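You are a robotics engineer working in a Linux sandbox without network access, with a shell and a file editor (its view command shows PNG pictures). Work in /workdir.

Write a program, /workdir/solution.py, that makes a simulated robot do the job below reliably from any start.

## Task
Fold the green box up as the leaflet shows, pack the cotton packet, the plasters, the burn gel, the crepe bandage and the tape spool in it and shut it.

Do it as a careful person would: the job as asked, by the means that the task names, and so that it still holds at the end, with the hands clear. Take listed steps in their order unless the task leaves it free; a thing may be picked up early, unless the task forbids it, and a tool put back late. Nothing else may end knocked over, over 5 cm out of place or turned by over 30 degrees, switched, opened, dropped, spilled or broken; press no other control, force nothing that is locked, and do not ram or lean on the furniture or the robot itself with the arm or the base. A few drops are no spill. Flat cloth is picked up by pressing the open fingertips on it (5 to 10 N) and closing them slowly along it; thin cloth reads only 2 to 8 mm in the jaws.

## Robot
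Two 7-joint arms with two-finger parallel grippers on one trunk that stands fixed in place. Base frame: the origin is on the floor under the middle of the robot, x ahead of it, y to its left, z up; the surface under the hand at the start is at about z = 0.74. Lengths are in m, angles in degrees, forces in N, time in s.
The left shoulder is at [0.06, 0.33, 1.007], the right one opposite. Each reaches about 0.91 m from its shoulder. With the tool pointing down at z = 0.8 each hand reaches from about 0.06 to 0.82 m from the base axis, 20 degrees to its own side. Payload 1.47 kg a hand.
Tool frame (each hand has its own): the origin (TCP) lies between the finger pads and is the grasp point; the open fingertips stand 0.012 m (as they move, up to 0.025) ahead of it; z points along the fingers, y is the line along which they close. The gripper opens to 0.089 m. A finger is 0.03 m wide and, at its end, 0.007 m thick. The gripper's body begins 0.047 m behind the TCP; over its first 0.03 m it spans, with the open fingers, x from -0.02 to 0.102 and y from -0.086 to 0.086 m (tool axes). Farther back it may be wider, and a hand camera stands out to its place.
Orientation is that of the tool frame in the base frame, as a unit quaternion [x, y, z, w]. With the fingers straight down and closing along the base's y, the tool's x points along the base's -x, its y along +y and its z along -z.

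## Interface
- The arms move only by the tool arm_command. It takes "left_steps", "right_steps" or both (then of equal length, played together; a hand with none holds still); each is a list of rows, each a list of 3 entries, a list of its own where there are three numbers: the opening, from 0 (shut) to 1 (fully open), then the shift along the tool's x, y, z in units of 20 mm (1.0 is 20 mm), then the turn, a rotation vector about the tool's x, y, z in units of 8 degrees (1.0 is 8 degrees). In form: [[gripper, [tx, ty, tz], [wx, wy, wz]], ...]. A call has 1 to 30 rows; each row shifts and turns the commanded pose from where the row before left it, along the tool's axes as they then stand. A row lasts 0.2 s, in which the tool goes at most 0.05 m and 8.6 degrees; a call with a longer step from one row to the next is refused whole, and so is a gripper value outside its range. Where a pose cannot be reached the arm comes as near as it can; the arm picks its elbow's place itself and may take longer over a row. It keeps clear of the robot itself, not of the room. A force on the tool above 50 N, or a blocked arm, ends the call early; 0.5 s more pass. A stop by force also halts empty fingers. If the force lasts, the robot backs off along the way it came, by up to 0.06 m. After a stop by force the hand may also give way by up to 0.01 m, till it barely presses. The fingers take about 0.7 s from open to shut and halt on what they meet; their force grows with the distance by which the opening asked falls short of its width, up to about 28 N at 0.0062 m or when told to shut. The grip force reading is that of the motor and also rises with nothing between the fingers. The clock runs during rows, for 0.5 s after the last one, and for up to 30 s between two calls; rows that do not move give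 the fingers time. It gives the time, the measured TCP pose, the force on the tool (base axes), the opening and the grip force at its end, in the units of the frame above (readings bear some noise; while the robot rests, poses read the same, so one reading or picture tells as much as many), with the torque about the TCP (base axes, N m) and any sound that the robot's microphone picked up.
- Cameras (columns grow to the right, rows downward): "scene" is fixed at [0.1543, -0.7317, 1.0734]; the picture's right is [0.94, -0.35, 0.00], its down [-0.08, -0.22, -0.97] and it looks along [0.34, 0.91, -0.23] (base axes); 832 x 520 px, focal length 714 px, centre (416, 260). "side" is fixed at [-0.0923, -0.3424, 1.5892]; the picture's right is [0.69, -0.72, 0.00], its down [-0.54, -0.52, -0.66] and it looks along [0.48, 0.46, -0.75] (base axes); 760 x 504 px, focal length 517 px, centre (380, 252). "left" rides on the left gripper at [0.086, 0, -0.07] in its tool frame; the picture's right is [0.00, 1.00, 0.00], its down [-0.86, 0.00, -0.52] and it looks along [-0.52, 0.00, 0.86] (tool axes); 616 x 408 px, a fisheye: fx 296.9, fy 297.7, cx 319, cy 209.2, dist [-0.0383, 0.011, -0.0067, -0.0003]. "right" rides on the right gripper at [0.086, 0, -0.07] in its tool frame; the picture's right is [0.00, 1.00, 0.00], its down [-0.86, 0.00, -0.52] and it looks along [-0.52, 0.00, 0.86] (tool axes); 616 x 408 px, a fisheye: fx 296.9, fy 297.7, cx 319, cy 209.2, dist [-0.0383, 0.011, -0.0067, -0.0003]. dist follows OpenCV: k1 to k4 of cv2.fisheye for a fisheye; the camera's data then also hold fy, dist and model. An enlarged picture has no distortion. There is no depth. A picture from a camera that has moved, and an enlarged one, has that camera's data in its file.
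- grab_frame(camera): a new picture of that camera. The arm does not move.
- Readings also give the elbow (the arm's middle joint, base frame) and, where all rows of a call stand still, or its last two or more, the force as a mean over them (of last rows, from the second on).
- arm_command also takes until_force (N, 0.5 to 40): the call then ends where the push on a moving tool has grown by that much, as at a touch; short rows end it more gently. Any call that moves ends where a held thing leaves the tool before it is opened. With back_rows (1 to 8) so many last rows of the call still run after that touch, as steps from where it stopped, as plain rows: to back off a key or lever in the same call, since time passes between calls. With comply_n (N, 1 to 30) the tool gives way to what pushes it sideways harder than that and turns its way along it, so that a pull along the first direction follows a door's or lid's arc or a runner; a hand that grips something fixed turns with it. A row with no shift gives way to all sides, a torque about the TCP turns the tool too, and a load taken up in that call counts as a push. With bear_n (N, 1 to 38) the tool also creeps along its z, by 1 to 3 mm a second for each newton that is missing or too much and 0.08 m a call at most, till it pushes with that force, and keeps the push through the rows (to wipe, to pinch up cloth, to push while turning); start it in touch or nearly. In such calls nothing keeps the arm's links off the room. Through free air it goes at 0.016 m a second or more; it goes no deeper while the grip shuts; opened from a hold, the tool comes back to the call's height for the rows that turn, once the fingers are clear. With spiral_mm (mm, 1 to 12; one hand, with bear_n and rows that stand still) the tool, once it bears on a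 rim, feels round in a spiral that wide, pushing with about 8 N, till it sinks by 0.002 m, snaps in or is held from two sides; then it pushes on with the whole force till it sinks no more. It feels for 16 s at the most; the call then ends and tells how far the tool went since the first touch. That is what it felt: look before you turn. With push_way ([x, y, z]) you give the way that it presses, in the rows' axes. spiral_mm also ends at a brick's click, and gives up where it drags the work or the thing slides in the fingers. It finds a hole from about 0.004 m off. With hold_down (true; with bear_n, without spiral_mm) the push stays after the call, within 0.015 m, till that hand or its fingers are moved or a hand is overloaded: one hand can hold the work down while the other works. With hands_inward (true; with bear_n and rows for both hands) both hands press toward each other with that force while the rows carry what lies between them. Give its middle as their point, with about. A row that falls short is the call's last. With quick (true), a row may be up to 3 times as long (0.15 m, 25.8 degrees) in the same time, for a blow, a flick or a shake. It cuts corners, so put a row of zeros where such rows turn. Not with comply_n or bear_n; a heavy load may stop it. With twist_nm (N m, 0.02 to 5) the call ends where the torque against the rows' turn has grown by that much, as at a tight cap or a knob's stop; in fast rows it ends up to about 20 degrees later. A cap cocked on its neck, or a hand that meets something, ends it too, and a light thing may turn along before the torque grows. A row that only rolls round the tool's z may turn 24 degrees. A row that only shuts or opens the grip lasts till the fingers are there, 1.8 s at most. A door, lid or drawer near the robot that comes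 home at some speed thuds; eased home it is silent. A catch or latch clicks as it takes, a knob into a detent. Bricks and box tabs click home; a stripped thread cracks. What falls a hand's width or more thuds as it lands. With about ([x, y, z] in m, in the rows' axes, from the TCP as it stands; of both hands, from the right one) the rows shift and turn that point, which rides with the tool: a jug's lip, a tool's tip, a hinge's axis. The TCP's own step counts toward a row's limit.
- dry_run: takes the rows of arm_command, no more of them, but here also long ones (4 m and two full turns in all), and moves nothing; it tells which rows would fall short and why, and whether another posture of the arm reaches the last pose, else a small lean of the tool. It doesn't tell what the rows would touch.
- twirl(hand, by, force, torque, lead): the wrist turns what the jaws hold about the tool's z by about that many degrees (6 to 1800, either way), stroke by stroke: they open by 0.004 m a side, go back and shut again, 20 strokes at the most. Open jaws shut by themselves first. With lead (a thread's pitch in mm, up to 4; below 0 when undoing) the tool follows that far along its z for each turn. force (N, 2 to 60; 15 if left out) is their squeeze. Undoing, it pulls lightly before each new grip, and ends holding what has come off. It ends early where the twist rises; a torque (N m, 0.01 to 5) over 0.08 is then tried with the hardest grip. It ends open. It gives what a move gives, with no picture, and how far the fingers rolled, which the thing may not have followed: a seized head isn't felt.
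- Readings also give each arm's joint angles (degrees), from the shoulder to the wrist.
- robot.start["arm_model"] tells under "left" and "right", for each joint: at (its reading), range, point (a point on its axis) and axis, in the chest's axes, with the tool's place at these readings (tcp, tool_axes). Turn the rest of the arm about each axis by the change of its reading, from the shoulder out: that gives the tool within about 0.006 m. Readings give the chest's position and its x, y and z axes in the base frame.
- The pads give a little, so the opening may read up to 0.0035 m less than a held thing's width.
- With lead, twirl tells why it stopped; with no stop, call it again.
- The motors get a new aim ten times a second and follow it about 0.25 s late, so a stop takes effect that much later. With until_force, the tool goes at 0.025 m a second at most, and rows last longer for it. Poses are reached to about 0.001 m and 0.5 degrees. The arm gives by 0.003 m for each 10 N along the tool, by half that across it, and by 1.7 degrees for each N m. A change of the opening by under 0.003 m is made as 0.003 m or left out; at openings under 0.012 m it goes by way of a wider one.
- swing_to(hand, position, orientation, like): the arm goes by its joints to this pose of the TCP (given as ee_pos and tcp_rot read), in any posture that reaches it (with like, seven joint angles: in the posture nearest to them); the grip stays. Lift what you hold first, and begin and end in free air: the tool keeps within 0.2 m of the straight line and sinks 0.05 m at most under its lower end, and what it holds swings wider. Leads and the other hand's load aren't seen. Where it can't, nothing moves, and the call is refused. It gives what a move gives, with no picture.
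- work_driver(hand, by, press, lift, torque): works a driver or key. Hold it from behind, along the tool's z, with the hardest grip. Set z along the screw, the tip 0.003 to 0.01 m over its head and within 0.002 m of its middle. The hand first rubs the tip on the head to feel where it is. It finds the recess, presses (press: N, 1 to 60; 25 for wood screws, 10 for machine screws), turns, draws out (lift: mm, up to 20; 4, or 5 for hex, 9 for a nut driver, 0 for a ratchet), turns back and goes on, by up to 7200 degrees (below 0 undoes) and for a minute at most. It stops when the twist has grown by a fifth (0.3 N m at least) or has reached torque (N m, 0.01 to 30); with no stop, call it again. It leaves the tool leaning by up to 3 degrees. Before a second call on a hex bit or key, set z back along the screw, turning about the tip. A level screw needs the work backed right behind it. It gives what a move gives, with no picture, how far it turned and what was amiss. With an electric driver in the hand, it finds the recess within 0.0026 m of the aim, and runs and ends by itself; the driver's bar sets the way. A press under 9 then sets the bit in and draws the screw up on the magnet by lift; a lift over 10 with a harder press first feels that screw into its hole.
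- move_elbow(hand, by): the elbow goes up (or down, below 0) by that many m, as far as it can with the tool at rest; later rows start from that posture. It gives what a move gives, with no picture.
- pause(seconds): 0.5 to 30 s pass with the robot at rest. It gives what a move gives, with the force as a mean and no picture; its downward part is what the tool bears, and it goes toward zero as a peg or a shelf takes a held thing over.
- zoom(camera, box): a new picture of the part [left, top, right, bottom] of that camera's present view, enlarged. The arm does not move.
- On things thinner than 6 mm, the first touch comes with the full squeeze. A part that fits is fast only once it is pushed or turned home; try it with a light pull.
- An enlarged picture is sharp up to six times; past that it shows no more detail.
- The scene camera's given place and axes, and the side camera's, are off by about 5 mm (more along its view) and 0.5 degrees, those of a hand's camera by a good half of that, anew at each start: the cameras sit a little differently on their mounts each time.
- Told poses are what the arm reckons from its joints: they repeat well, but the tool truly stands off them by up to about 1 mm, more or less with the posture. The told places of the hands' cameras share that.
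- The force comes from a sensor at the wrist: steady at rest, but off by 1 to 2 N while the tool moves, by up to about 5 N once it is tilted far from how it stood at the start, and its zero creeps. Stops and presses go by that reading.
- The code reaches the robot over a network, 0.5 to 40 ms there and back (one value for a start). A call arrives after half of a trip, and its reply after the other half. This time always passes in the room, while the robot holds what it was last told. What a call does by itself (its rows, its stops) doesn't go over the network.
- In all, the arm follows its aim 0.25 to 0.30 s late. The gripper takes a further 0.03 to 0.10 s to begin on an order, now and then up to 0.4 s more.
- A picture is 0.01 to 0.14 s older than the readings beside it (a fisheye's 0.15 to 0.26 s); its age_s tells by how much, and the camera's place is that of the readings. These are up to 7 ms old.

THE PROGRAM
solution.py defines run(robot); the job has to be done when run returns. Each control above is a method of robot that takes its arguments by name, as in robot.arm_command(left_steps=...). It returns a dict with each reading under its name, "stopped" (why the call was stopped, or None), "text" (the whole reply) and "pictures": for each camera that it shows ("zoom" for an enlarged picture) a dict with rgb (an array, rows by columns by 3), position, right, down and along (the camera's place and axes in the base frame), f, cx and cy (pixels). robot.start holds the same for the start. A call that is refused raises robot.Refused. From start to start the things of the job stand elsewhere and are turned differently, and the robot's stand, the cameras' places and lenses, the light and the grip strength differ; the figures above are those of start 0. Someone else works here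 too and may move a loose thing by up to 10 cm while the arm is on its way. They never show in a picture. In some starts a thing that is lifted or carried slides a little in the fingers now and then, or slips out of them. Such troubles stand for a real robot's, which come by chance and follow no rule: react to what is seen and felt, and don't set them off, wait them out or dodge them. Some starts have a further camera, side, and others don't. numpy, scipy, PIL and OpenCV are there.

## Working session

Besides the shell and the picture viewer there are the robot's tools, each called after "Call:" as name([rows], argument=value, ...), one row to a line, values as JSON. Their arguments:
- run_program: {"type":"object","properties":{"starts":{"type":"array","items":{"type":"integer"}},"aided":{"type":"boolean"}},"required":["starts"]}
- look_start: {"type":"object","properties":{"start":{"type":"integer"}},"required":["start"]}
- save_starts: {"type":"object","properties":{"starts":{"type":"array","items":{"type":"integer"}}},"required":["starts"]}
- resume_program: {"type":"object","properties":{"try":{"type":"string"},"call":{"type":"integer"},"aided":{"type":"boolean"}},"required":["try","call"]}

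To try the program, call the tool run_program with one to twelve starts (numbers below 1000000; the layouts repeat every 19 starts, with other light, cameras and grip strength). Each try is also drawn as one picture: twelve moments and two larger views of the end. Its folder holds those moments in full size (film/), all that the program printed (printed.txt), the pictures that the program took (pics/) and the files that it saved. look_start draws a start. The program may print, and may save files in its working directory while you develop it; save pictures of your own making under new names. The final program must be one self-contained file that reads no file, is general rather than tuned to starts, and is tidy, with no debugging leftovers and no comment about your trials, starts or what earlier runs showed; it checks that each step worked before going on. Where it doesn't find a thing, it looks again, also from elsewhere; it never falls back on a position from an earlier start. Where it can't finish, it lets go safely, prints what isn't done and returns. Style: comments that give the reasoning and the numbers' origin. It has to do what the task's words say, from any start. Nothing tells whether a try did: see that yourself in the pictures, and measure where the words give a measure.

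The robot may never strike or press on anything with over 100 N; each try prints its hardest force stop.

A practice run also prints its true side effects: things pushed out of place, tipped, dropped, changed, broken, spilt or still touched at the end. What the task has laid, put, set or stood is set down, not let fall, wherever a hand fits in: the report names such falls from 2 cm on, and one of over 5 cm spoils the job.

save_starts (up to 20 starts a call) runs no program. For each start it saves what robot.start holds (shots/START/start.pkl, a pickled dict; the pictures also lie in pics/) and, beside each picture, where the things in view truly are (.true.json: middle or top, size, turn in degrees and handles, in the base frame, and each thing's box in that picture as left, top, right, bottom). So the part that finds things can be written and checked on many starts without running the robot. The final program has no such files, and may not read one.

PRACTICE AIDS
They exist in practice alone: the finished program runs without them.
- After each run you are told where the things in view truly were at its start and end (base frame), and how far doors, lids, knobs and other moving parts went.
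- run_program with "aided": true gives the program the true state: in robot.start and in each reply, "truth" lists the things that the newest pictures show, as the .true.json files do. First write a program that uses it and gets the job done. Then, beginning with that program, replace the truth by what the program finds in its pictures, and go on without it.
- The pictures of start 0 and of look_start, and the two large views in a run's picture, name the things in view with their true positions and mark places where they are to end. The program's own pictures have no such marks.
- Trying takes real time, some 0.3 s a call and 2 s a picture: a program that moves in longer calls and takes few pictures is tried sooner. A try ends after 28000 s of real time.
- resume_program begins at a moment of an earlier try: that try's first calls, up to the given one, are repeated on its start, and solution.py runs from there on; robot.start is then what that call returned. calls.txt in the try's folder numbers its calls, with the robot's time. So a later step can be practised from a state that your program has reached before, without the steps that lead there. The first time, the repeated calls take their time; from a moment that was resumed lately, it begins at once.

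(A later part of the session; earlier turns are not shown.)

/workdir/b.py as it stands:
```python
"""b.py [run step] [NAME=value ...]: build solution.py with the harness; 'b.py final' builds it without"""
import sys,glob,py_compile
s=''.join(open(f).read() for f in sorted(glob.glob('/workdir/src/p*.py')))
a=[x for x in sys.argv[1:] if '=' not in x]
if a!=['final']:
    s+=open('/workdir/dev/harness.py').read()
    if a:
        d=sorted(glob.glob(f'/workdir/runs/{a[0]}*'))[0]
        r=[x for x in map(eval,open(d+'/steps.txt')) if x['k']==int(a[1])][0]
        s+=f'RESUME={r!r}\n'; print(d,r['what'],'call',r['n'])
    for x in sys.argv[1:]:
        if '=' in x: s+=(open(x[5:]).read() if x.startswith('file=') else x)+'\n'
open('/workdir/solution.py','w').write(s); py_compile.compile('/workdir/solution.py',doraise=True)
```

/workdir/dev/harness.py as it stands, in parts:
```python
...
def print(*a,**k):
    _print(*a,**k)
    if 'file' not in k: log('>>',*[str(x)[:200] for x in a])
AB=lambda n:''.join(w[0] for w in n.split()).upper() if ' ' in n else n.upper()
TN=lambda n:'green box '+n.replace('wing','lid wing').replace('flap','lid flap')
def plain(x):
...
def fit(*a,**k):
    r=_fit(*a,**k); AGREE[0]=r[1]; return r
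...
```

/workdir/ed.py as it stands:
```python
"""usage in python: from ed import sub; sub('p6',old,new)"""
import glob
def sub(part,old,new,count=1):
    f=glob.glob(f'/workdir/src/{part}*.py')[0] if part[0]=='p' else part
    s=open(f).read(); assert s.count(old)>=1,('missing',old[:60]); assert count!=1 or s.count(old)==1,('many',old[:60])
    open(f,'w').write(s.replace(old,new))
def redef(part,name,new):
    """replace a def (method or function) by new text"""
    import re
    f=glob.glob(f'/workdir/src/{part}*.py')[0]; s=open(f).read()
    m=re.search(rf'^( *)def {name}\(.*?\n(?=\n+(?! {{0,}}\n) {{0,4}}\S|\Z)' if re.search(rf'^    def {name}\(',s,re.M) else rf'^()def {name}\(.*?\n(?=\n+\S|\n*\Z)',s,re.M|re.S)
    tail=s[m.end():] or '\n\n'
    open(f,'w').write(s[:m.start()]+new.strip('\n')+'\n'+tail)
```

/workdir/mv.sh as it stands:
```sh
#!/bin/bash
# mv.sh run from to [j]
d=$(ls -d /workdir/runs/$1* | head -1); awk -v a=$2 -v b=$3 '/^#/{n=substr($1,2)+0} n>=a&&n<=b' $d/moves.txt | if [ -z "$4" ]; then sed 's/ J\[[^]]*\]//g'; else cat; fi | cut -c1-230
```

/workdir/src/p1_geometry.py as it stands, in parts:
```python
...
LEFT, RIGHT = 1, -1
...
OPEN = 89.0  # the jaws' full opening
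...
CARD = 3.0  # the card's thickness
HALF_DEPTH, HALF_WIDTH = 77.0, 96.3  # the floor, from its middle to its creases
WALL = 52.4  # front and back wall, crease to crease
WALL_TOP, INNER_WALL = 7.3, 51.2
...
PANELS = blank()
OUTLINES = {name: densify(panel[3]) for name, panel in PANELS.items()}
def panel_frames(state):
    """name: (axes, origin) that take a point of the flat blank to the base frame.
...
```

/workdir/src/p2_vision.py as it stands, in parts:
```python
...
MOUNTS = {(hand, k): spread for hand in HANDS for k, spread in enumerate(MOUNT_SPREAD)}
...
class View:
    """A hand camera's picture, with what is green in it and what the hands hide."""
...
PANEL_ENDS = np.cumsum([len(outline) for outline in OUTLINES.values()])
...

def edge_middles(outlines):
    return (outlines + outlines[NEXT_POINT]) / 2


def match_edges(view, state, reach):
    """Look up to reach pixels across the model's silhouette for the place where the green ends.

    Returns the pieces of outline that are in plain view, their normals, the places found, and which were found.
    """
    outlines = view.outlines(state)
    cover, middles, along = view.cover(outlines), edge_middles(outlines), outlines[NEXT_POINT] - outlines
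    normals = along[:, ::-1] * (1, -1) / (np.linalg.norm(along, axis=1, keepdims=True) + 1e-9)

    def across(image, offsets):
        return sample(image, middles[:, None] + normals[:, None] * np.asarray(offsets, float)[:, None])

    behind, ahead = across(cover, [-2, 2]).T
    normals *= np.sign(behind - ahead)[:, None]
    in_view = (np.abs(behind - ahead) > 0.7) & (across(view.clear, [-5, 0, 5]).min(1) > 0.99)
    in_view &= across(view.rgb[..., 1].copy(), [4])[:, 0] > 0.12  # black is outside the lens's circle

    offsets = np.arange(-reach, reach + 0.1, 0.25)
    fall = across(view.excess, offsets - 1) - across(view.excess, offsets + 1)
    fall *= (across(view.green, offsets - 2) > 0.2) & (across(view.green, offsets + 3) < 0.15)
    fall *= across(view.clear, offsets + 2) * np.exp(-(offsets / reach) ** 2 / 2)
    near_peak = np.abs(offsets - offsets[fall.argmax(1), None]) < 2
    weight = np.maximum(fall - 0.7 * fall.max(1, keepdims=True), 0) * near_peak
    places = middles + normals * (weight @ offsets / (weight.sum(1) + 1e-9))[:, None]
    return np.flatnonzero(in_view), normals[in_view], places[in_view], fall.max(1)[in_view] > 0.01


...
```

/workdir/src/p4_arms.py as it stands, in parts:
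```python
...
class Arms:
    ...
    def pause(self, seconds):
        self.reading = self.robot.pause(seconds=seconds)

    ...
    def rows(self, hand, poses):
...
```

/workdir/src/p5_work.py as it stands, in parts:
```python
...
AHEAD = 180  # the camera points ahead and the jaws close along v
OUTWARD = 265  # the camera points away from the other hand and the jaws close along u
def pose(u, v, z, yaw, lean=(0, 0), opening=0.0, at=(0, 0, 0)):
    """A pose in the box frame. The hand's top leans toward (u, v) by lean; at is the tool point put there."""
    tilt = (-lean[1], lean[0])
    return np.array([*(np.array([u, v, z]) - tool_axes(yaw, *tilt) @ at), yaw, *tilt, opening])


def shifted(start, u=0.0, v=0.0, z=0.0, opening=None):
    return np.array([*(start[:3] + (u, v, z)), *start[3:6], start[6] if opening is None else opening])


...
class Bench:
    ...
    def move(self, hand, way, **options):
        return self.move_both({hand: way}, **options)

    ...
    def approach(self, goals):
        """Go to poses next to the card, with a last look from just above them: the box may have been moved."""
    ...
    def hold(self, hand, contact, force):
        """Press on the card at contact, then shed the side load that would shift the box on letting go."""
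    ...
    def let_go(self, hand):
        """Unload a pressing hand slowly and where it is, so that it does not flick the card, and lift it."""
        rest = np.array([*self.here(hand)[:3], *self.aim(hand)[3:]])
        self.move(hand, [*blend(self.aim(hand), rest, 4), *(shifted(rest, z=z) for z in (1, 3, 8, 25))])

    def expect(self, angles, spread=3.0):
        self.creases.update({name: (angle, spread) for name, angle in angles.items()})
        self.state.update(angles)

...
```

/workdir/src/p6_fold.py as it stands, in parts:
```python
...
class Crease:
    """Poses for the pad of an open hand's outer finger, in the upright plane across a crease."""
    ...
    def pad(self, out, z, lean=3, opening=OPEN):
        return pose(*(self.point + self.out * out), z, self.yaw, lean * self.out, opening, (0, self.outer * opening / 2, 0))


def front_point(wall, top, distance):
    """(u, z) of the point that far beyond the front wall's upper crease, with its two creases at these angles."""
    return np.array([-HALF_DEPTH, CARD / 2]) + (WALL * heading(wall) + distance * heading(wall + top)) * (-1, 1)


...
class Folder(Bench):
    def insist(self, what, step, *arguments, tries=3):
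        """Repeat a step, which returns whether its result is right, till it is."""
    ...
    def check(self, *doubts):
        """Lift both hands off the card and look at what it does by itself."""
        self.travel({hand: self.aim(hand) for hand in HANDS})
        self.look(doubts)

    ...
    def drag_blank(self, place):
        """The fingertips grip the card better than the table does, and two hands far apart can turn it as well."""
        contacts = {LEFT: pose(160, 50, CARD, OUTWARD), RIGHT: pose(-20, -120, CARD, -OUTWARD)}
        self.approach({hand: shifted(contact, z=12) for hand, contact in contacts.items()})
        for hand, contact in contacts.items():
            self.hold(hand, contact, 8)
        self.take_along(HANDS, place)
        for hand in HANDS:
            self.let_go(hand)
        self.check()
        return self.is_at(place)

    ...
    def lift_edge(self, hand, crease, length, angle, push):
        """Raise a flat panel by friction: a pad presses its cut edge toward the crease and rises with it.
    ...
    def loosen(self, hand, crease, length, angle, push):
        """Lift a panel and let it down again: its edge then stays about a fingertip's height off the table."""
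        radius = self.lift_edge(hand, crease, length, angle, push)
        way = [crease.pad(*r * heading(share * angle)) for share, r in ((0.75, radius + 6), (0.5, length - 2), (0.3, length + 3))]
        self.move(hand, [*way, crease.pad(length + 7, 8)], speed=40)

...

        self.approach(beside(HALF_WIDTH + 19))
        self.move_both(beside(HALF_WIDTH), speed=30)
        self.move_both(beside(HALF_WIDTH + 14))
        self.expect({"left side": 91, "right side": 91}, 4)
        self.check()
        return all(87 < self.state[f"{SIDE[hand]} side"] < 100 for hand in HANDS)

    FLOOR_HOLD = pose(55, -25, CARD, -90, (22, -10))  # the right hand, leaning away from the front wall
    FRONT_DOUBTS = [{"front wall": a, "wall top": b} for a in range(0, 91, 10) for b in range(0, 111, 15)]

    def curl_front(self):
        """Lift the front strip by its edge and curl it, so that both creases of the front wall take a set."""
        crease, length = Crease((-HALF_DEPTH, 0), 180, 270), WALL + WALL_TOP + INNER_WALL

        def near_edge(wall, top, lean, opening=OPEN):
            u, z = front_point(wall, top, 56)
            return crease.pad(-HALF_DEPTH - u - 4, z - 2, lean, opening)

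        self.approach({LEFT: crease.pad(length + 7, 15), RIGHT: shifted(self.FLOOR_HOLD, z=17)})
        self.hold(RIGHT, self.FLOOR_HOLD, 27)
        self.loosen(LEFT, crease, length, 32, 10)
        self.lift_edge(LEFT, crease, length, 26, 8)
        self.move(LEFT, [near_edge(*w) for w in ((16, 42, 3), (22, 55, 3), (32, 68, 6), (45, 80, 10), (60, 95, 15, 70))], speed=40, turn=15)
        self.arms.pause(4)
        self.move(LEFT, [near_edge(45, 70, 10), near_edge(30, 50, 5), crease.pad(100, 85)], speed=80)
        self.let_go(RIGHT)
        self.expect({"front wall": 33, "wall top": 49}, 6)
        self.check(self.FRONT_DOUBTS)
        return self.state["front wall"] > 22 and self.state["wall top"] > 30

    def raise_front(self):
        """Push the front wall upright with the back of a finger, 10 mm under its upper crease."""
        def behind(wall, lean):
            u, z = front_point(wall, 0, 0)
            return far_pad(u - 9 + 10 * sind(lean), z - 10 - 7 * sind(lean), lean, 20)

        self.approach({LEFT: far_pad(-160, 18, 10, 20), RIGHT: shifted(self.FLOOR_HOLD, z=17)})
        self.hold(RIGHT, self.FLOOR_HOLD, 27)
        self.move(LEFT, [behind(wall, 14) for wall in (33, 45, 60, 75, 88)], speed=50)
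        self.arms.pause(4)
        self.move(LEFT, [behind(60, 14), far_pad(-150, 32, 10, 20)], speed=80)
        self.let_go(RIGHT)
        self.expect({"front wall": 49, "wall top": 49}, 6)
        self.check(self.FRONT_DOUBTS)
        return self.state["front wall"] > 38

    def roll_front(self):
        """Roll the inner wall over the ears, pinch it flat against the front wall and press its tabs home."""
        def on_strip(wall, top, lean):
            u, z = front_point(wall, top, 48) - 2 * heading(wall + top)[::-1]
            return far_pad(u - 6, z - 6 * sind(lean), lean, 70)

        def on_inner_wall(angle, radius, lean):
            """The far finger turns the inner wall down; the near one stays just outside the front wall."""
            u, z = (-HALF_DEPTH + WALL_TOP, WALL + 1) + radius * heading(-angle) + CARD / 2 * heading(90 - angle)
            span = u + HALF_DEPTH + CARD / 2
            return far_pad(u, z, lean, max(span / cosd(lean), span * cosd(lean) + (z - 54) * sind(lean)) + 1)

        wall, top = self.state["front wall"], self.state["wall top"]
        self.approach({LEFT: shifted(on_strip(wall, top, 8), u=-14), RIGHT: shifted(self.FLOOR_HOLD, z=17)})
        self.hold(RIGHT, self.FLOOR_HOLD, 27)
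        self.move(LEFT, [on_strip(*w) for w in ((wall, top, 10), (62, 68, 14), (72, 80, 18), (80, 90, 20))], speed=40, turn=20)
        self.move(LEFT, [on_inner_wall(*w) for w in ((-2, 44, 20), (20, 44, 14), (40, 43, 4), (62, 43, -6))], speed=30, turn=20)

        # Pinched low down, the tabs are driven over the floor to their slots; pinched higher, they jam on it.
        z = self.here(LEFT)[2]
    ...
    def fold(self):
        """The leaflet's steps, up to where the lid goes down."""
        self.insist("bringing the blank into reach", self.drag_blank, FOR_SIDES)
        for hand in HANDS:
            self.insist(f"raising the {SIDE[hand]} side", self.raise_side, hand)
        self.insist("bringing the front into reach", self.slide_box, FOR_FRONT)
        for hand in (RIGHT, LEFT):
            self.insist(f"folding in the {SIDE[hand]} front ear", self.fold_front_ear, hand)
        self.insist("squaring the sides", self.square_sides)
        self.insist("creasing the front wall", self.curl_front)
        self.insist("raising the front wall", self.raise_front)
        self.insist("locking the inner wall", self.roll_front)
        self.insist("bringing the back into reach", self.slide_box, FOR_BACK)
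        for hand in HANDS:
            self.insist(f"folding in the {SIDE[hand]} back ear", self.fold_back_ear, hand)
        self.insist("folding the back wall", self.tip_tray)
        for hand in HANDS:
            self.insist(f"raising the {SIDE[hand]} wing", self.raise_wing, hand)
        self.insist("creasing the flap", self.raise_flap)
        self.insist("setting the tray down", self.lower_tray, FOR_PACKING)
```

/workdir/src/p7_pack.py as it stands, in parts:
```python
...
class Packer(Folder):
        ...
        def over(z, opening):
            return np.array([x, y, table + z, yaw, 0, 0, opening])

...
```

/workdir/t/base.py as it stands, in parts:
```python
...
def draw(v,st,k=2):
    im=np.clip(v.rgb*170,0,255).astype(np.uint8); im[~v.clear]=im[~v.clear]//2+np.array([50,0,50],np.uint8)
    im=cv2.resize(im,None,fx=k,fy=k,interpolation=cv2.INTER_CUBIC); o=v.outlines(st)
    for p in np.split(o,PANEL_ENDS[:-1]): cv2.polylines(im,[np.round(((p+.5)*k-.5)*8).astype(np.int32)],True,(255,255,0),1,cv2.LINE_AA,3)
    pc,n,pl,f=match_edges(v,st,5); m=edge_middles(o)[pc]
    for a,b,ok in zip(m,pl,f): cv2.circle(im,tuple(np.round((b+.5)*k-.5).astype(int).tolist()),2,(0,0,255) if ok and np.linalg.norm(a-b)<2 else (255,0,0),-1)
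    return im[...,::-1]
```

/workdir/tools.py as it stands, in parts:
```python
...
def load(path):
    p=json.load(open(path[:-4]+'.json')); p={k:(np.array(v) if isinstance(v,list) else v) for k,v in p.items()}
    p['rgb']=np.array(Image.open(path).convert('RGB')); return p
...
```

```bash
cd /workdir && python3 - <<'E'
from ed import *
sub('p6','RIGHT: pose(-20, -120, CARD, -OUTWARD)}','RIGHT: pose(-20, -120, CARD, -AHEAD)}')
s=open('src/p6_fold.py').read()
a=s.index('    FLOOR_HOLD = '); b=s.index('    def roll_front')
s=s[:a]+'''    FLOOR_HOLD = pose(55, -25, CARD, -90, (22, -10))  # the right hand, leaning away from the front wall
    FRONT, STRIP = Crease((-HALF_DEPTH, 0), 180, 270), WALL_TOP + INNER_WALL
    FRONT_DOUBTS = [{"front wall": a, "wall top": b} for a in range(0, 91, 10) for b in range(0, 111, 12)]

    def front_edge(self):
        return front_point(self.state["front wall"], self.state["wall top"], self.STRIP)

    def lift_front(self):
        """Curl the front strip up by its edge, so far that the edge stays a finger's length over the table."""
        length = WALL + self.STRIP

        def at_edge(wall, top, back=0):
            u, z = front_point(wall, top, self.STRIP - 2.5)
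            return self.FRONT.pad(-HALF_DEPTH - u - 4 + back, z - 2)  # 4 mm deep keeps the pad pressing

        self.approach({LEFT: self.FRONT.pad(length + 7, 15), RIGHT: shifted(self.FLOOR_HOLD, z=17)})
        self.hold(RIGHT, self.FLOOR_HOLD, 27)
        self.loosen(LEFT, self.FRONT, length, 32, 10)
        self.lift_edge(LEFT, self.FRONT, length, 26, 8)
        self.expect({"front wall": 17, "wall top": 22}, 6)
        self.move(LEFT, [at_edge(*w) for w in ((16, 42), (22, 55), (36, 52))], speed=40)
        self.arms.pause(2)
        self.move(LEFT, [at_edge(22, 40, 4), at_edge(17, 25, 18)], speed=80)
        self.let_go(RIGHT)
        self.check(self.FRONT_DOUBTS)
        return self.front_edge()[1] > 35

    def crease_front(self):
        """Push the strip near its edge: the front wall rises till it meets the ears, then the rest folds over."""
        def pushing(wall, top, back=0):
            lean, opening = np.interp(wall + top, [90, 150], [3, 15]), np.interp(wall + top, [90, 150], [OPEN, 30])
            if wall + top < 90:  # the strip still overhangs, so its edge bears on the pad
                u, z = front_point(wall, top, self.STRIP) - (0, 12)
            else:
                u, z = front_point(wall, top, self.STRIP - 12)
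            return self.FRONT.pad(-HALF_DEPTH - u + back, z, lean, opening)

        wall, top = self.state["front wall"], self.state["wall top"]
        self.approach({LEFT: pushing(wall, top, 14), RIGHT: shifted(self.FLOOR_HOLD, z=17)})
        self.hold(RIGHT, self.FLOOR_HOLD, 27)
        wall, top = self.state["front wall"], self.state["wall top"] + 10  # under load the upper creases give by 10
        self.expect({"front wall": 50, "wall top": 50}, 6)
        self.move(LEFT, [*(pushing(a, top) for a in np.linspace(wall + 5, 91, 8)),
                         *(pushing(91, b) for b in np.linspace(top, 94, 7)[1:])], speed=50, turn=20)
        self.arms.pause(4)
        self.move(LEFT, [pushing(80, 80), pushing(65, 65), pushing(50, 50, 4), pushing(50, 50, 16)], speed=80)
        self.let_go(RIGHT)
        self.check(self.FRONT_DOUBTS)
        return self.state["front wall"] > 38 and self.state["wall top"] > 35

'''+s[b:]
s=s.replace('''        self.insist("creasing the front wall", self.curl_front)
        self.insist("raising the front wall", self.raise_front)
''','''        self.insist("lifting the front strip", self.lift_front)
        self.insist("creasing the front wall", self.crease_front)
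''')
open('src/p6_fold.py','w').write(s)
E
cat t/base.py; python3 b.py 074_start2 8 TRIES=2 STOP_AFTER=10
```

```text
import glob,json,pickle,time,sys,os
for f in sorted(glob.glob('/workdir/src/p*.py')): exec(compile(open(f).read(),f,'exec'))
np.set_printoptions(precision=1,suppress=True,linewidth=200)
def rpose(s,h):
    n=SIDE[h]; A=Rotation.from_quat(s[n+'_tcp_rot']).as_matrix(); g=s[n+'_grip_width']*1000
    return np.r_[np.array(s[n+'_ee_pos'])*1000+A[:,2]*tip_lead(g),0,0,0,g]
def state0(): return {'x':400,'y':100,'yaw':0,'table':TABLE,'tipped':0,**dict.fromkeys(PANELS,0.),**dict.fromkeys(MOUNTS,0.)}
def startviews(n):
    s=pickle.load(open(f'/workdir/shots/{n}/start.pkl','rb')); T={}
    for f in glob.glob(f'/workdir/shots/{n}/pics/*.true.json'):
        d=json.load(open(f))
        for t in (d if isinstance(d,list) else d.get('things',d)):
            if 'centre' in t: T[t['name']]={**T.get(t['name'],{}),**t}
    hp={h:rpose(s,h) for h in HANDS}
    return [View(h,s['pictures'][SIDE[h]],hp) for h in HANDS],T,s
def draw(v,st,k=2):
    im=np.clip(v.rgb*170,0,255).astype(np.uint8); im[~v.clear]=im[~v.clear]//2+np.array([50,0,50],np.uint8)
    im=cv2.resize(im,None,fx=k,fy=k,interpolation=cv2.INTER_CUBIC); o=v.outlines(st)
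    for p in np.split(o,PANEL_ENDS[:-1]): cv2.polylines(im,[np.round(((p+.5)*k-.5)*8).astype(np.int32)],True,(255,255,0),1,cv2.LINE_AA,3)
    pc,n,pl,f=match_edges(v,st,5); m=edge_middles(o)[pc]
    for a,b,ok in zip(m,pl,f): cv2.circle(im,tuple(np.round((b+.5)*k-.5).astype(int).tolist()),2,(0,0,255) if ok and np.linalg.norm(a-b)<2 else (255,0,0),-1)
    return im[...,::-1]
/workdir/runs/074_start2 creasing the front wall call 130
```

Call:
resume_program(try="074_start2", call=130, aided=true)

```text
start 2: the program ran to its end; ended at 288 s after 88 calls; force stops 0; side effects: none; picture: runs/075_start2/film.png
truly, at the start (base frame, m): green box middle [0.379, 0.145, 0.741], turned -91.0 degrees; cotton packet middle [0.493, -0.08, 0.761], turned -84.0 degrees; green box inside top [0.381, 0.145, 0.743], turned -91.0 degrees; plasters middle [0.408, -0.167, 0.759], turned -98.0 degrees; burn gel middle [0.302, -0.114, 0.76], turned -88.0 degrees; crepe bandage middle [0.49, -0.176, 0.761], turned -92.0 degrees; tape spool middle [0.397, -0.068, 0.758], turned -92.0 degrees; green box back wall middle [0.482, 0.143, 0.741], turned to -0.0 degrees (shut 90.0, open 0.0); goods board middle [0.4, -0.118, 0.744], turned -92.0 degrees; green box right back ear middle [0.479, 0.02, 0.741], turned to 0.0 degrees (shut 90.0, open 0.0); green box left back ear middle [0.484, 0.266, 0.741], turned to 0.0 degrees (shut 90.0, open 0.0); green box right side middle [0.377, 0.022, 0.741], turned to 0.0 degrees (shut 90.0, open 0.0); green box lid middle [0.58, 0.141, 0.741], turned to 0.0 degrees (shut 90.0, open 0.0); green box left side middle [0.381, 0.268, 0.741], turned to 0.0 degrees (shut 90.0, open 0.0); green box front wall middle [0.276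, 0.147, 0.741], turned to -0.0 degrees (shut 90.0, open 0.0); green box right lid wing middle [0.582, 0.029, 0.741], turned to 0.0 degrees (shut 90.0, open 0.0)
truly, at the end (base frame, m): green box middle [0.445, 0.179, 0.742], turned -98.0 degrees; cotton packet middle [0.493, -0.08, 0.761], turned -84.0 degrees; green box inside top [0.446, 0.179, 0.743], turned -98.0 degrees; plasters middle [0.408, -0.167, 0.759], turned -98.0 degrees; burn gel middle [0.302, -0.114, 0.76], turned -88.0 degrees; crepe bandage middle [0.49, -0.176, 0.761], turned -92.0 degrees; tape spool middle [0.397, -0.068, 0.758], turned -92.0 degrees; green box wall top middle [0.372, 0.189, 0.794], turned to 93.7 degrees (shut 90.0, open 0.0); green box inner wall middle [0.376, 0.189, 0.768], turned to 85.5 degrees (shut 90.0, open 0.0); green box front wall middle [0.369, 0.19, 0.768], turned to 89.5 degrees (shut 90.0, open 0.0); green box right front ear middle [0.363, 0.124, 0.767], turned to 89.6 degrees (shut 90.0, open 0.0); green box left front ear middle [0.381, 0.255, 0.767], turned to 89.6 degrees (shut 90.0, open 0.0); green box back wall middle [0.547, 0.165, 0.742], turned to 0.0 degrees (shut 90.0, open 0.0); green box right back ear middle [0.527, 0.055, 0.768], turned to -31.7 degrees (shut 90.0, open 0.0); green box right side middle [0.431, 0.084, 0.768], turned to 91.3 degrees (shut 90.0, open 0.0); green box left side middle [0.458, 0.274, 0.768], turned to 91.3 degrees (shut 90.0, open 0.0)
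truly, parts that move: green box back wall turns from 90 (shut) to 0 (open) degrees: -0 at the start, -0.2 to 0.1 on the way, 0 at the end; green box right back ear turns from 90 (shut) to 0 (open) degrees: 0 at the start, -59.5 to 0 on the way, -31.7 at the end; green box left back ear turns from 90 (shut) to 0 (open) degrees: 0 at the start, -68.1 to 0 on the way, -37.5 at the end; green box right side turns from 90 (shut) to 0 (open) degrees: 0 at the start, 0 to 155.1 on the way, 91.3 at the end; green box lid turns from 90 (shut) to 0 (open) degrees: 0 at the start, 0 to 0 on the way, -0 at the end; green box left side turns from 90 (shut) to 0 (open) degrees: 0 at the start, 0 to 157.7 on the way, 91.3 at the end; green box front wall turns from 90 (shut) to 0 (open) degrees: -0 at the start, -0 to 90.6 on the way, 89.5 at the end; green box right lid wing turns from 90 (shut) to 0 (open) degrees: 0 at the start, 0 to 0 on the way, 0 at the end
```

```bash
cd /workdir && ./mv.sh 075 150 230 | grep -v '^#[0-9]* [0-9.]* R' | sed 's/other \[[^]]*\]//'
```

```text
#150 198.4 L [-133.7,1.2,30.4] F [-9,0.7,1.7] g89.1/0.3  FW=5 WT=14 IW=8 
#151 199.4 L [-128,1.3,42.6] F [-7.8,0.8,2.2] g89.1/0.7  FW=8 WT=17 IW=12 
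#152 200.3 L [-116.7,-0.1,56] F [-0.3,0.5,-0.2] g88.7/0.0  FW=0 WT=3 IW=-2 
#153 202.1 L [-152.6,-0.2,10.2] F [0.5,0,-0.2] g88.7/0.0  
#154 203.8 L [-139.5,-0.4,4.4] F [-2.5,0.2,0] g88.7/0.6  
#155 204.6 L [-139,0.7,3.7] F [-8.9,-0.3,0.1] g88.7/0.0  
#156 205.5 L [-137,1.2,16.7] F [-7.4,0.3,0.8] g89.1/0.1  WT=10 IW=4 
#157 206.5 L [-132.3,1.3,30.3] F [-7.5,1.3,1.2] g89.1/0.2  FW=4 WT=16 IW=9 
#158 207.4 L [-126.1,1.1,42.3] F [-7.9,-0.2,2.6] g89.1/0.2  WT=21 IW=13 
#159 208.4 L [-118.4,0.7,52.6] F [-6.4,1.5,2.6] g89.1/0.3  FW=9 WT=28 
#160 210.7 L [-152.1,-0.4,10.8] F [0.3,-0.1,0.2] g88.7/0.1  FW=0 WT=9 IW=0 
#161 212.4 L [-138.8,0.2,5.7] F [0.3,-0.2,0.2] g88.7/0.0  
#162 213.2 L [-137.9,0.5,3.6] F [-5.9,-1.1,0.9] g88.7/0.3  
#163 214.2 L [-136.1,0.1,13.5] F [-6.1,1.2,0.9] g89.1/0.0  WT=14 IW=3 
#164 215.1 L [-132.5,0.5,24.7] F [-7,-0.1,1.6] g89.1/0.6  FW=3 WT=18 IW=6 
#165 216.1 L [-128.4,0.4,35] F [-5.7,-0.2,1.1] g89.1/1.0  FW=7 WT=21 
#166 217.0 L [-123.1,0.2,44] F [-5.1,0.3,1.2] g88.7/0.5  FW=9 WT=24 IW=10 
#167 219.3 L [-75.3,-0.2,88.7] F [-2.2,0.2,1.1] g88.7/0.4  FW=40 WT=34 
#169 223.6 L [-140.1,-0.6,54.8] F [0.3,0,0] g88.7/0.1  FW=18 WT=16 IW=1 
#171 226.9 L [-139.9,-0.3,91.2] F [0.3,0.1,0.2] g88.7/0.1 R [60.2,-23.1,90.6] F [0.4,0,-0.1] g0.0/22.3 
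  look 174 [443,178,-8] q0.80 err [0.6,1.2,-0.1] FW=19(18) WT=15(16) RFE=93(89)
9 creasing the front wall #174 t228
#175 229.6 L [-146,0,90.9] F [0,0.4,-0.3] g88.7/0.0 R [55.8,-24.3,90.2] F [0.5,0,-0.2] g0.0/22.2 
  look 178 [442,177,-8] q0.83 err [0.5,0.5,-0] RFE=93(89)
#179 232.3 L [-145.1,-0.6,40.8] F [0.2,-0.2,0.4] g88.7/0.1 R [54.8,-24.8,20.1] F [0.2,0.2,0.3] g0.0/22.5 
#184 240.8 L [-14.2,-0.7,55.7] F [-0.6,1.6,5.4] g29.9/0.0  FW=90 WT=69 IW=33 
#186 247.2 L [-79.2,-0.3,89.8] F [0.2,0,0.5] g78.9/0.0  FW=50 WT=39 IW=16 
#188 250.8 L [-78.8,-0.6,134] F [0.5,0.3,0.2] g78.9/0.1 R [56.1,-24.6,134.8] F [-0.2,-0.1,0.2] g0.0/22.2 
  look 191 [444,178,-8] q0.91 err [1.1,0.2,0] FW=46(50) WT=57(39) IW=0(16)
10 locking the inner wall #191 t252
#192 253.6 L [-159.3,-0.2,129.9] F [-0.3,0.4,0.3] g70.4/0.0 R [54.7,-25.3,131.7] F [-0.4,-0.3,-0.1] g0.0/22.2 
  look 195 [445,177,-8] q0.87 err [1.6,-0.4,0.2] WT=54(39) IW=0(16)
#196 256.7 L [-159.9,0.4,81.2] F [-0.1,0,-0.3] g70.4/0.1 R [55.5,-25.5,19.7] F [0,0.1,0.5] g0.0/22.5 
#201 263.4 L [-78.3,-0.6,50.8] F [0,-0.7,2.3] g70.7/1.3  FW=86 WT=63 IW=23 
#202 267.4 L [-65,-0.6,20.1] F [-0.2,-0.3,0.4] g34.7/4.0  FW=89 WT=97 IW=50 row 14 (left hand): the held thing left the tool; the comma
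#204 268.9 L [-65.5,-0.6,18.8] F [-0.5,0,5.3] g34.3/2.9  
#205 270.2 L [-69.1,-0.5,18.9] F [-6.5,0.1,6.4] g23.5/23.3  WT=84 IW=78 LFE=93 RFE=93 
#206 271.7 L [-71.8,-0.6,19.1] F [-12.1,1.1,15.3] g13.6/21.9  WT=69 IW=106 box [445,179,0,-8] 
#207 273.2 L [-73.6,-0.5,19] F [-1.1,-1.8,-0.7] g9.2/21.2  IW=109 LFE=90 RFE=90 
#208 274.9 L [-76.8,-0.1,20.2] F [4.7,-0.8,-0.7] g15.6/2.5  WT=77 IW=104 
#209 275.8 L [-76.6,0,14.2] F [3.6,-0.3,1.8] g15.3/1.9  WT=80 IW=100 
   heard 209 click,click
#210 277.1 L [-73.8,-0.1,16.1] F [0,-0.2,-0.1] g25.8/0.0  
#211 279.3 L [-74,-0.4,62.1] F [0,0.1,0.4] g0.0/21.1  
#212 280.4 L [-70.3,-0.5,55] F [-11.4,3.6,29.6] g0.0/21.5  WT=94 IW=85 
#213 283.4 L [-70,-0.4,79.1] F [-0.2,-0.2,0] g0.0/21.1  
#215 286.7 L [-69.7,0,89.7] F [0,-0.2,-0.2] g0.0/20.9 R [56.9,-23.2,89.5] F [0.1,-0.1,0.1] g0.0/22.2 
  look 218 [446,179,-8] q0.96 err [1.4,0.1,0.2] FW=88(90) WT=92(94) IW=87(86) RFE=89(90)
end 218 real 128
```

```bash
cd /workdir && python3 - <<'E'
from ed import *
sub('p6','np.linspace(top, 94, 7)[1:])]','np.linspace(top, 80, 6)[1:])]')
sub('p6','[pushing(80, 80), pushing(65, 65), pushing(50, 50, 4), pushing(50, 50, 16)]','[pushing(80, 68), pushing(65, 55), pushing(50, 40, 4), pushing(50, 40, 16)]')
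sub('p6','{"front wall": 50, "wall top": 50}','{"front wall": 50, "wall top": 40}')
sub('p6','self.state["wall top"] > 35','self.state["wall top"] > 28')
E
sed -i 's/im\[~v.clear\]=im\[~v.clear\]/im[v.clear<.5]=im[v.clear<.5]/' t/base.py
cat >> t/base.py <<'E'
class Run:
    def __init__(s,name):
        s.d=sorted(glob.glob(f'/workdir/runs/{name}*'))[0]; s.L={r['n']:r for r in map(eval,open(s.d+'/looks.txt'))}
        s.P=[(f,json.load(open(f))) for f in sorted(glob.glob(s.d+'/pics/*[tf]t.json')+glob.glob(s.d+'/pics/*right.json')) if '000_' not in f]
        s.P.sort(key=lambda x:int(os.path.basename(x[0]).split('_')[0])); s.F={}; i=0
        for n,r in s.L.items():
            while np.abs(np.array(s.P[i][1]['position'])*1000-r['eye']).max()>0.3: i+=1
            s.F[n]=s.P[i]; i+=1
    def view(s,n):
        f,j=s.F[n]; r=s.L[n]
        return View(r['hand'],{**j,'rgb':cv2.imread(f[:-4]+'png')[...,::-1]},{h:np.array(p) for h,p in r['poses'].items()})
    def pairs(s): return [n for n in s.L if n-1 in s.L and s.L[n]['hand']==-1 and s.L[n-1]['hand']==1]
    def err(s,n,st):
        T=s.L[n]['truth']; fr=panel_frames(st); E=[fr['floor'][1]-np.array(T['green box']['centre'])*1000] if T['green box']['age']<4 else []
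        for k in ('back wall','front wall','left side','right side')[:1 if st['tipped'] else 4]:
            t=T.get('green box '+k)
            if t and t['age']<4 and 'pivot' in t: E.append(fr[k][0][:,:2]@PANELS[k][1]+fr[k][1]-np.array(t['pivot'])*1000)
        return np.r_[np.mean(E,0)[:2],st['yaw']-T['green box']['yaw']-90]
E
cat > t/show.py <<'E'
exec(open('/workdir/t/base.py').read())
R=Run(sys.argv[1]); rows=[]
for n in map(int,sys.argv[2:]):
    r=R.L[n]; V=[R.view(n-1),R.view(n)]; g={**r['state'],**{k:a for k,(a,_) in r['creases'].items()}}
    st,q=fit(V,g,{"x":5,"y":5,"yaw":2,**{k:b for k,(_,b) in r['creases'].items()}}); print(n,round(q,2),R.err(n,st) if r['truth'] else '')
    rows.append(np.hstack([draw(v,st)[:,60:-60] for v in V]))
im=np.vstack(rows); cv2.imwrite('/tmp/a.png',cv2.resize(im,None,fx=.8,fy=.8,interpolation=cv2.INTER_AREA))
E
python3 t/show.py 074_start3 139 218
```

```text
139 0.74 [0.2 0.1 0.5]
218 0.85 [-0.7  3.8 -1.3]
```

View /tmp/a.png

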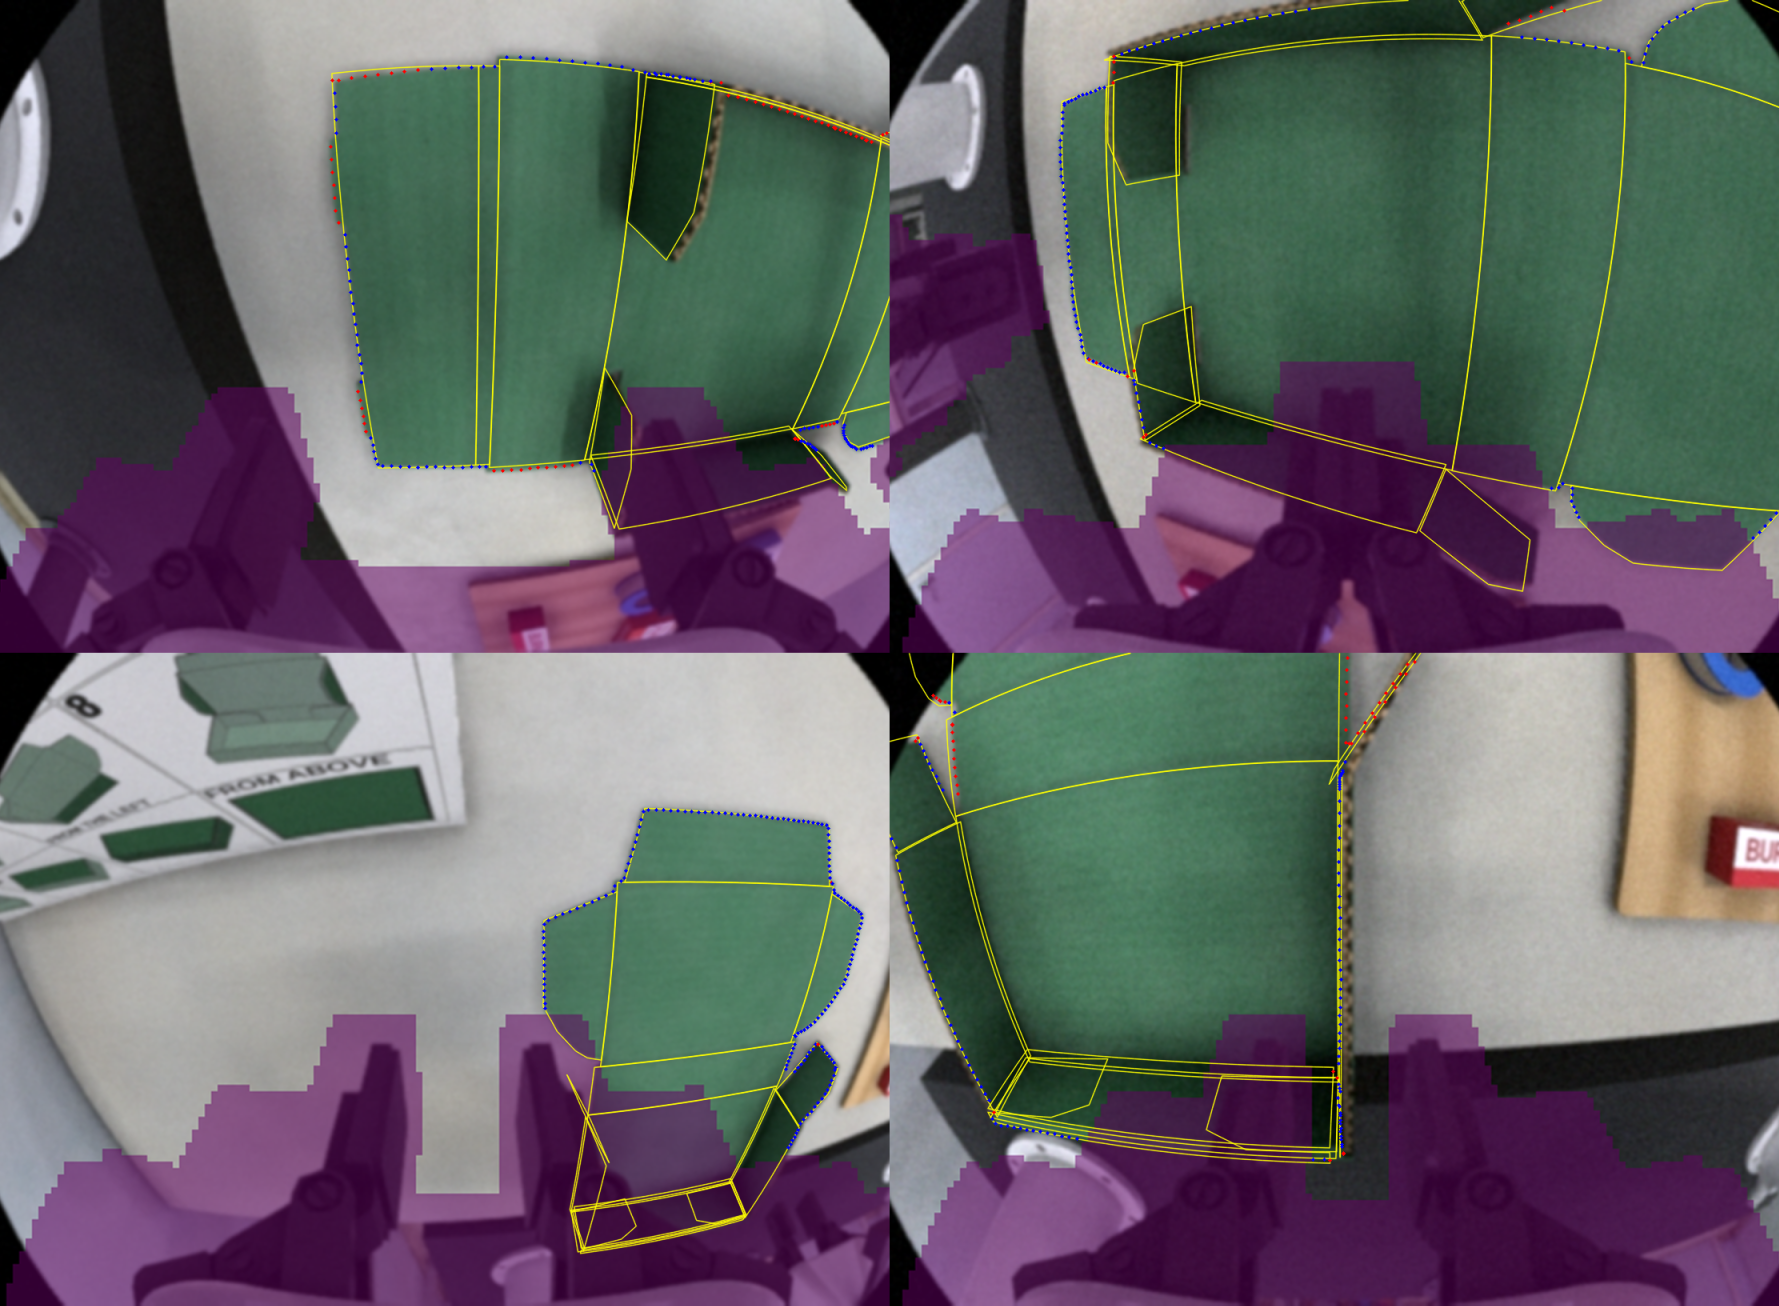

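```bash
cd /workdir && nproc && cat > t/ev.py <<'E'
import os; os.environ['OMP_NUM_THREADS']=os.environ['OPENBLAS_NUM_THREADS']='1'
exec(open('/workdir/t/base.py').read()); cv2.setNumThreads(1)
from multiprocessing import Pool
CAL=int(os.environ.get('CAL',0))
RUNS={a:Run(a) for a in sys.argv[1:]}
def cal(a):
    R=RUNS[a]; P=R.pairs(); st=R.L[P[3]]['state']
    if not CAL: return {}
    st,q=fit([R.view(m) for n in P[:CAL] for m in (n-1,n)],{**st,**dict.fromkeys(MOUNTS,0.)},{"x":10,"y":10,"yaw":3,**MOUNTS})
    return {k:st[k] for k in MOUNTS}
def one(x):
    a,n,M=x; R=RUNS[a]; r=R.L[n]; V=[R.view(n-1),R.view(n)]
    nxt=[m for m in R.L if m>n and R.L[m]['k']>=r['k']]; cr=R.L[nxt[0]]['creases'] if nxt and R.L[nxt[0]]['k']>r['k'] else r['creases']
    g={**r['state'],**M,**{k:a for k,(a,_) in cr.items()}}
    st,q=fit(V,g,{"x":5,"y":5,"yaw":2,**{k:b for k,(_,b) in cr.items()}})
    A={}
    for k in cr:
        t=r['truth'].get('green box '+k.replace('wing','lid wing').replace('flap','lid flap'))
        if t and t['age']<4: A[k]=st[k]-t['now']
    return a,n,r['k'],q,R.err(n,st),A
with Pool(os.cpu_count()) as p:
    Ms=dict(zip(RUNS,p.map(cal,list(RUNS))))
    res=p.map(one,[(a,n,Ms[a]) for a,R in RUNS.items() for n in R.pairs()[3:]],1)
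for a in RUNS:
    E=np.array([r[4] for r in res if r[0]==a]); Q=np.array([r[3] for r in res if r[0]==a])
    print(a,'rms',np.sqrt((E**2).mean(0)).round(2).tolist(),'max',np.abs(E).max(0),'q %.2f min %.2f'%(Q.mean(),Q.min()))
print({k:(round(float(np.mean(v)),1),round(float(np.std(v)),1)) for k in PANELS if (v:=[r[5][k] for r in res if k in r[5]])})
print('worst',[(r[0][4:],r[1],r[2],round(r[3],2),r[4].round(1).tolist()) for r in sorted(res,key=lambda r:-np.hypot(*r[4][:2]))[:5]])
print('low q',[(r[0][4:],r[1],r[2],round(r[3],2)) for r in sorted(res,key=lambda r:r[3])[:6]])
E
time python3 t/ev.py 074_start2 074_start3 074_start4; CAL=4 python3 t/ev.py 074_start2 074_start3 074_start4
python3 - <<'E'
from ed import *
sub('p2','''    behind, ahead = across(cover, [-2, 2]).T''','''    # Of a panel that is seen edge-on, the brown cut edge shows rather than a face, so keep away from it.
    clear = view.clear.copy()
    for (name, (axes, origin)), outline in zip(panel_frames(state).items(), np.split(outlines, PANEL_ENDS[:-1])):
        sight = axes[:, :2] @ OUTLINES[name].mean(0) + origin - view.eye
        if abs(sight @ axes[:, 2]) < GRAZ * np.linalg.norm(sight):
            cv2.polylines(clear, [np.round(outline).astype(np.int32)], True, 0, 5)

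    behind, ahead = across(cover, [-2, 2]).T''')
sub('p2','across(view.clear,','across(clear,',2)
sub('p2','def edge_middles','import os; GRAZ=float(os.environ.get("GRAZ",0.15))\ndef edge_middles')
E
for g in 0.1 0.25; do GRAZ=$g CAL=4 python3 t/ev.py 074_start2 074_start3 074_start4; done
```

```text
2
074_start2 rms [0.72, 0.5, 0.15] max [1.3 0.8 0.3] q 0.92 min 0.83
074_start3 rms [1.17, 1.24, 0.45] max [2.5 3.8 1.4] q 0.86 min 0.64
074_start4 rms [0.72, 0.83, 0.38] max [2.2 2.6 0.7] q 0.91 min 0.74
{'front wall': (0.1, 1.2), 'wall top': (-0.6, 2.3), 'inner wall': (-0.1, 1.5), 'back wall': (-0.3, 0.3), 'lid': (0.7, 0.9), 'flap': (1.2, 2.1), 'left side': (1.0, 1.3), 'left front ear': (-0.6, 1.3), 'left back ear': (-0.5, 1.7), 'left wing': (2.4, 1.3), 'right side': (0.6, 1.3), 'right front ear': (0.1, 2.0), 'right back ear': (-1.1, 2.3), 'right wing': (4.7, 6.5)}
worst [('start3', 218, 11, 0.85, [-0.7, 3.8, -1.3]), ('start3', 462, 24, 0.81, [-1.3, -2.9, 0.2]), ('start3', 454, 24, 0.64, [-1.5, -2.5, 0.2]), ('start3', 124, 6, 0.89, [-2.5, -0.9, -0.1]), ('start4', 237, 11, 0.81, [-0.4, 2.6, -0.6])]
low q [('start3', 454, 24, 0.64), ('start3', 354, 18, 0.68), ('start4', 363, 18, 0.74), ('start3', 345, 18, 0.74), ('start3', 139, 8, 0.74), ('start4', 372, 18, 0.76)]
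074_start2 rms [0.6, 0.4, 0.13] max [1.  0.8 0.3] q 0.92 min 0.84
074_start3 rms [1.07, 1.03, 0.38] max [2.4 3.6 1.3] q 0.89 min 0.69
074_start4 rms [0.62, 0.78, 0.36] max [1.8 2.2 0.7] q 0.91 min 0.75
{'front wall': (0.1, 1.3), 'wall top': (-0.7, 2.3), 'inner wall': (-0.1, 1.4), 'back wall': (-0.1, 0.2), 'lid': (1.0, 0.7), 'flap': (1.3, 2.0), 'left side': (1.0, 1.2), 'left front ear': (-0.6, 1.2), 'left back ear': (-0.4, 1.6), 'left wing': (2.5, 1.2), 'right side': (0.7, 1.1), 'right front ear': (0.1, 1.8), 'right back ear': (-0.8, 2.3), 'right wing': (2.9, 2.3)}
worst [('start3', 462, 24, 0.8, [-1.8, -3.6, 0.3]), ('start3', 218, 11, 0.89, [-0.7, 3.6, -1.3]), ('start3', 341, 17, 0.84, [-2.4, 0.5, -0.7]), ('start3', 293, 15, 0.95, [-2.2, 0.7, -0.0]), ('start4', 237, 11, 0.83, [-0.5, 2.2, -0.5])]
low q [('start3', 354, 18, 0.69), ('start3', 454, 24, 0.73), ('start4', 372, 18, 0.75), ('start3', 139, 8, 0.76), ('start4', 472, 24, 0.77), ('start4', 363, 18, 0.78)]
074_start2 rms [0.6, 0.3, 0.15] max [1.1 0.6 0.3] q 0.94 min 0.81
074_start3 rms [0.94, 0.68, 0.3] max [2.1 1.8 0.7] q 0.93 min 0.75
074_start4 rms [0.54, 0.73, 0.32] max [1.5 1.5 0.7] q 0.96 min 0.85
{'front wall': (-0.3, 1.3), 'wall top': (-0.4, 2.0), 'inner wall': (-0.1, 1.4), 'back wall': (0.0, 0.3), 'lid': (1.7, 0.9), 'flap': (1.5, 1.8), 'left side': (0.9, 1.0), 'left front ear': (-0.1, 1.1), 'left back ear': (-0.6, 1.0), 'left wing': (1.8, 1.3), 'right side': (0.6, 1.0), 'right front ear': (0.2, 1.8), 'right back ear': (-2.2, 2.9), 'right wing': (2.6, 2.3)}
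worst [('start3', 124, 6, 0.91, [-2.1, -0.4, 0.2]), ('start3', 111, 6, 0.95, [-1.9, -0.7, 0.3]), ('start3', 345, 18, 0.97, [-0.5, -1.8, -0.6]), ('start3', 273, 15, 0.96, [-1.7, 0.3, -0.4]), ('start3', 36, 2, 0.93, [-1.7, -0.4, -0.7])]
low q [('start3', 165, 8, 0.75), ('start3', 458, 24, 0.8), ('start3', 135, 7, 0.8), ('start2', 134, 8, 0.81), ('start3', 139, 8, 0.82), ('start4', 139, 8, 0.85)]
074_start2 rms [0.63, 0.29, 0.15] max [1.1 0.6 0.3] q 0.94 min 0.79
074_start3 rms [0.94, 0.74, 0.3] max [2.2 1.8 0.7] q 0.95 min 0.80
074_start4 rms [0.59, 0.76, 0.33] max [1.4 1.6 0.7] q 0.96 min 0.83
{'front wall': (-0.9, 1.8), 'wall top': (-0.3, 2.2), 'inner wall': (-0.1, 1.4), 'back wall': (0.0, 0.3), 'lid': (1.2, 1.0), 'flap': (1.3, 1.7), 'left side': (1.0, 1.0), 'left front ear': (-0.0, 1.0), 'left back ear': (-0.6, 1.0), 'left wing': (1.8, 1.3), 'right side': (0.8, 1.0), 'right front ear': (-0.2, 1.8), 'right back ear': (-2.3, 3.0), 'right wing': (2.3, 2.4)}
worst [('start3', 111, 6, 0.95, [-1.9, -1.6, 0.4]), ('start3', 124, 6, 0.92, [-2.2, -0.9, 0.2]), ('start3', 341, 17, 0.94, [-1.8, 0.3, -0.5]), ('start3', 345, 18, 0.98, [-0.1, -1.8, -0.6]), ('start4', 311, 15, 0.98, [-0.7, -1.6, -0.4])]
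low q [('start2', 134, 8, 0.79), ('start3', 135, 7, 0.8), ('start3', 139, 8, 0.81), ('start4', 139, 8, 0.83), ('start2', 167, 8, 0.88), ('start3', 128, 7, 0.88)]
real	0m17.810s
user	0m32.807s
sys	0m0.693s
```

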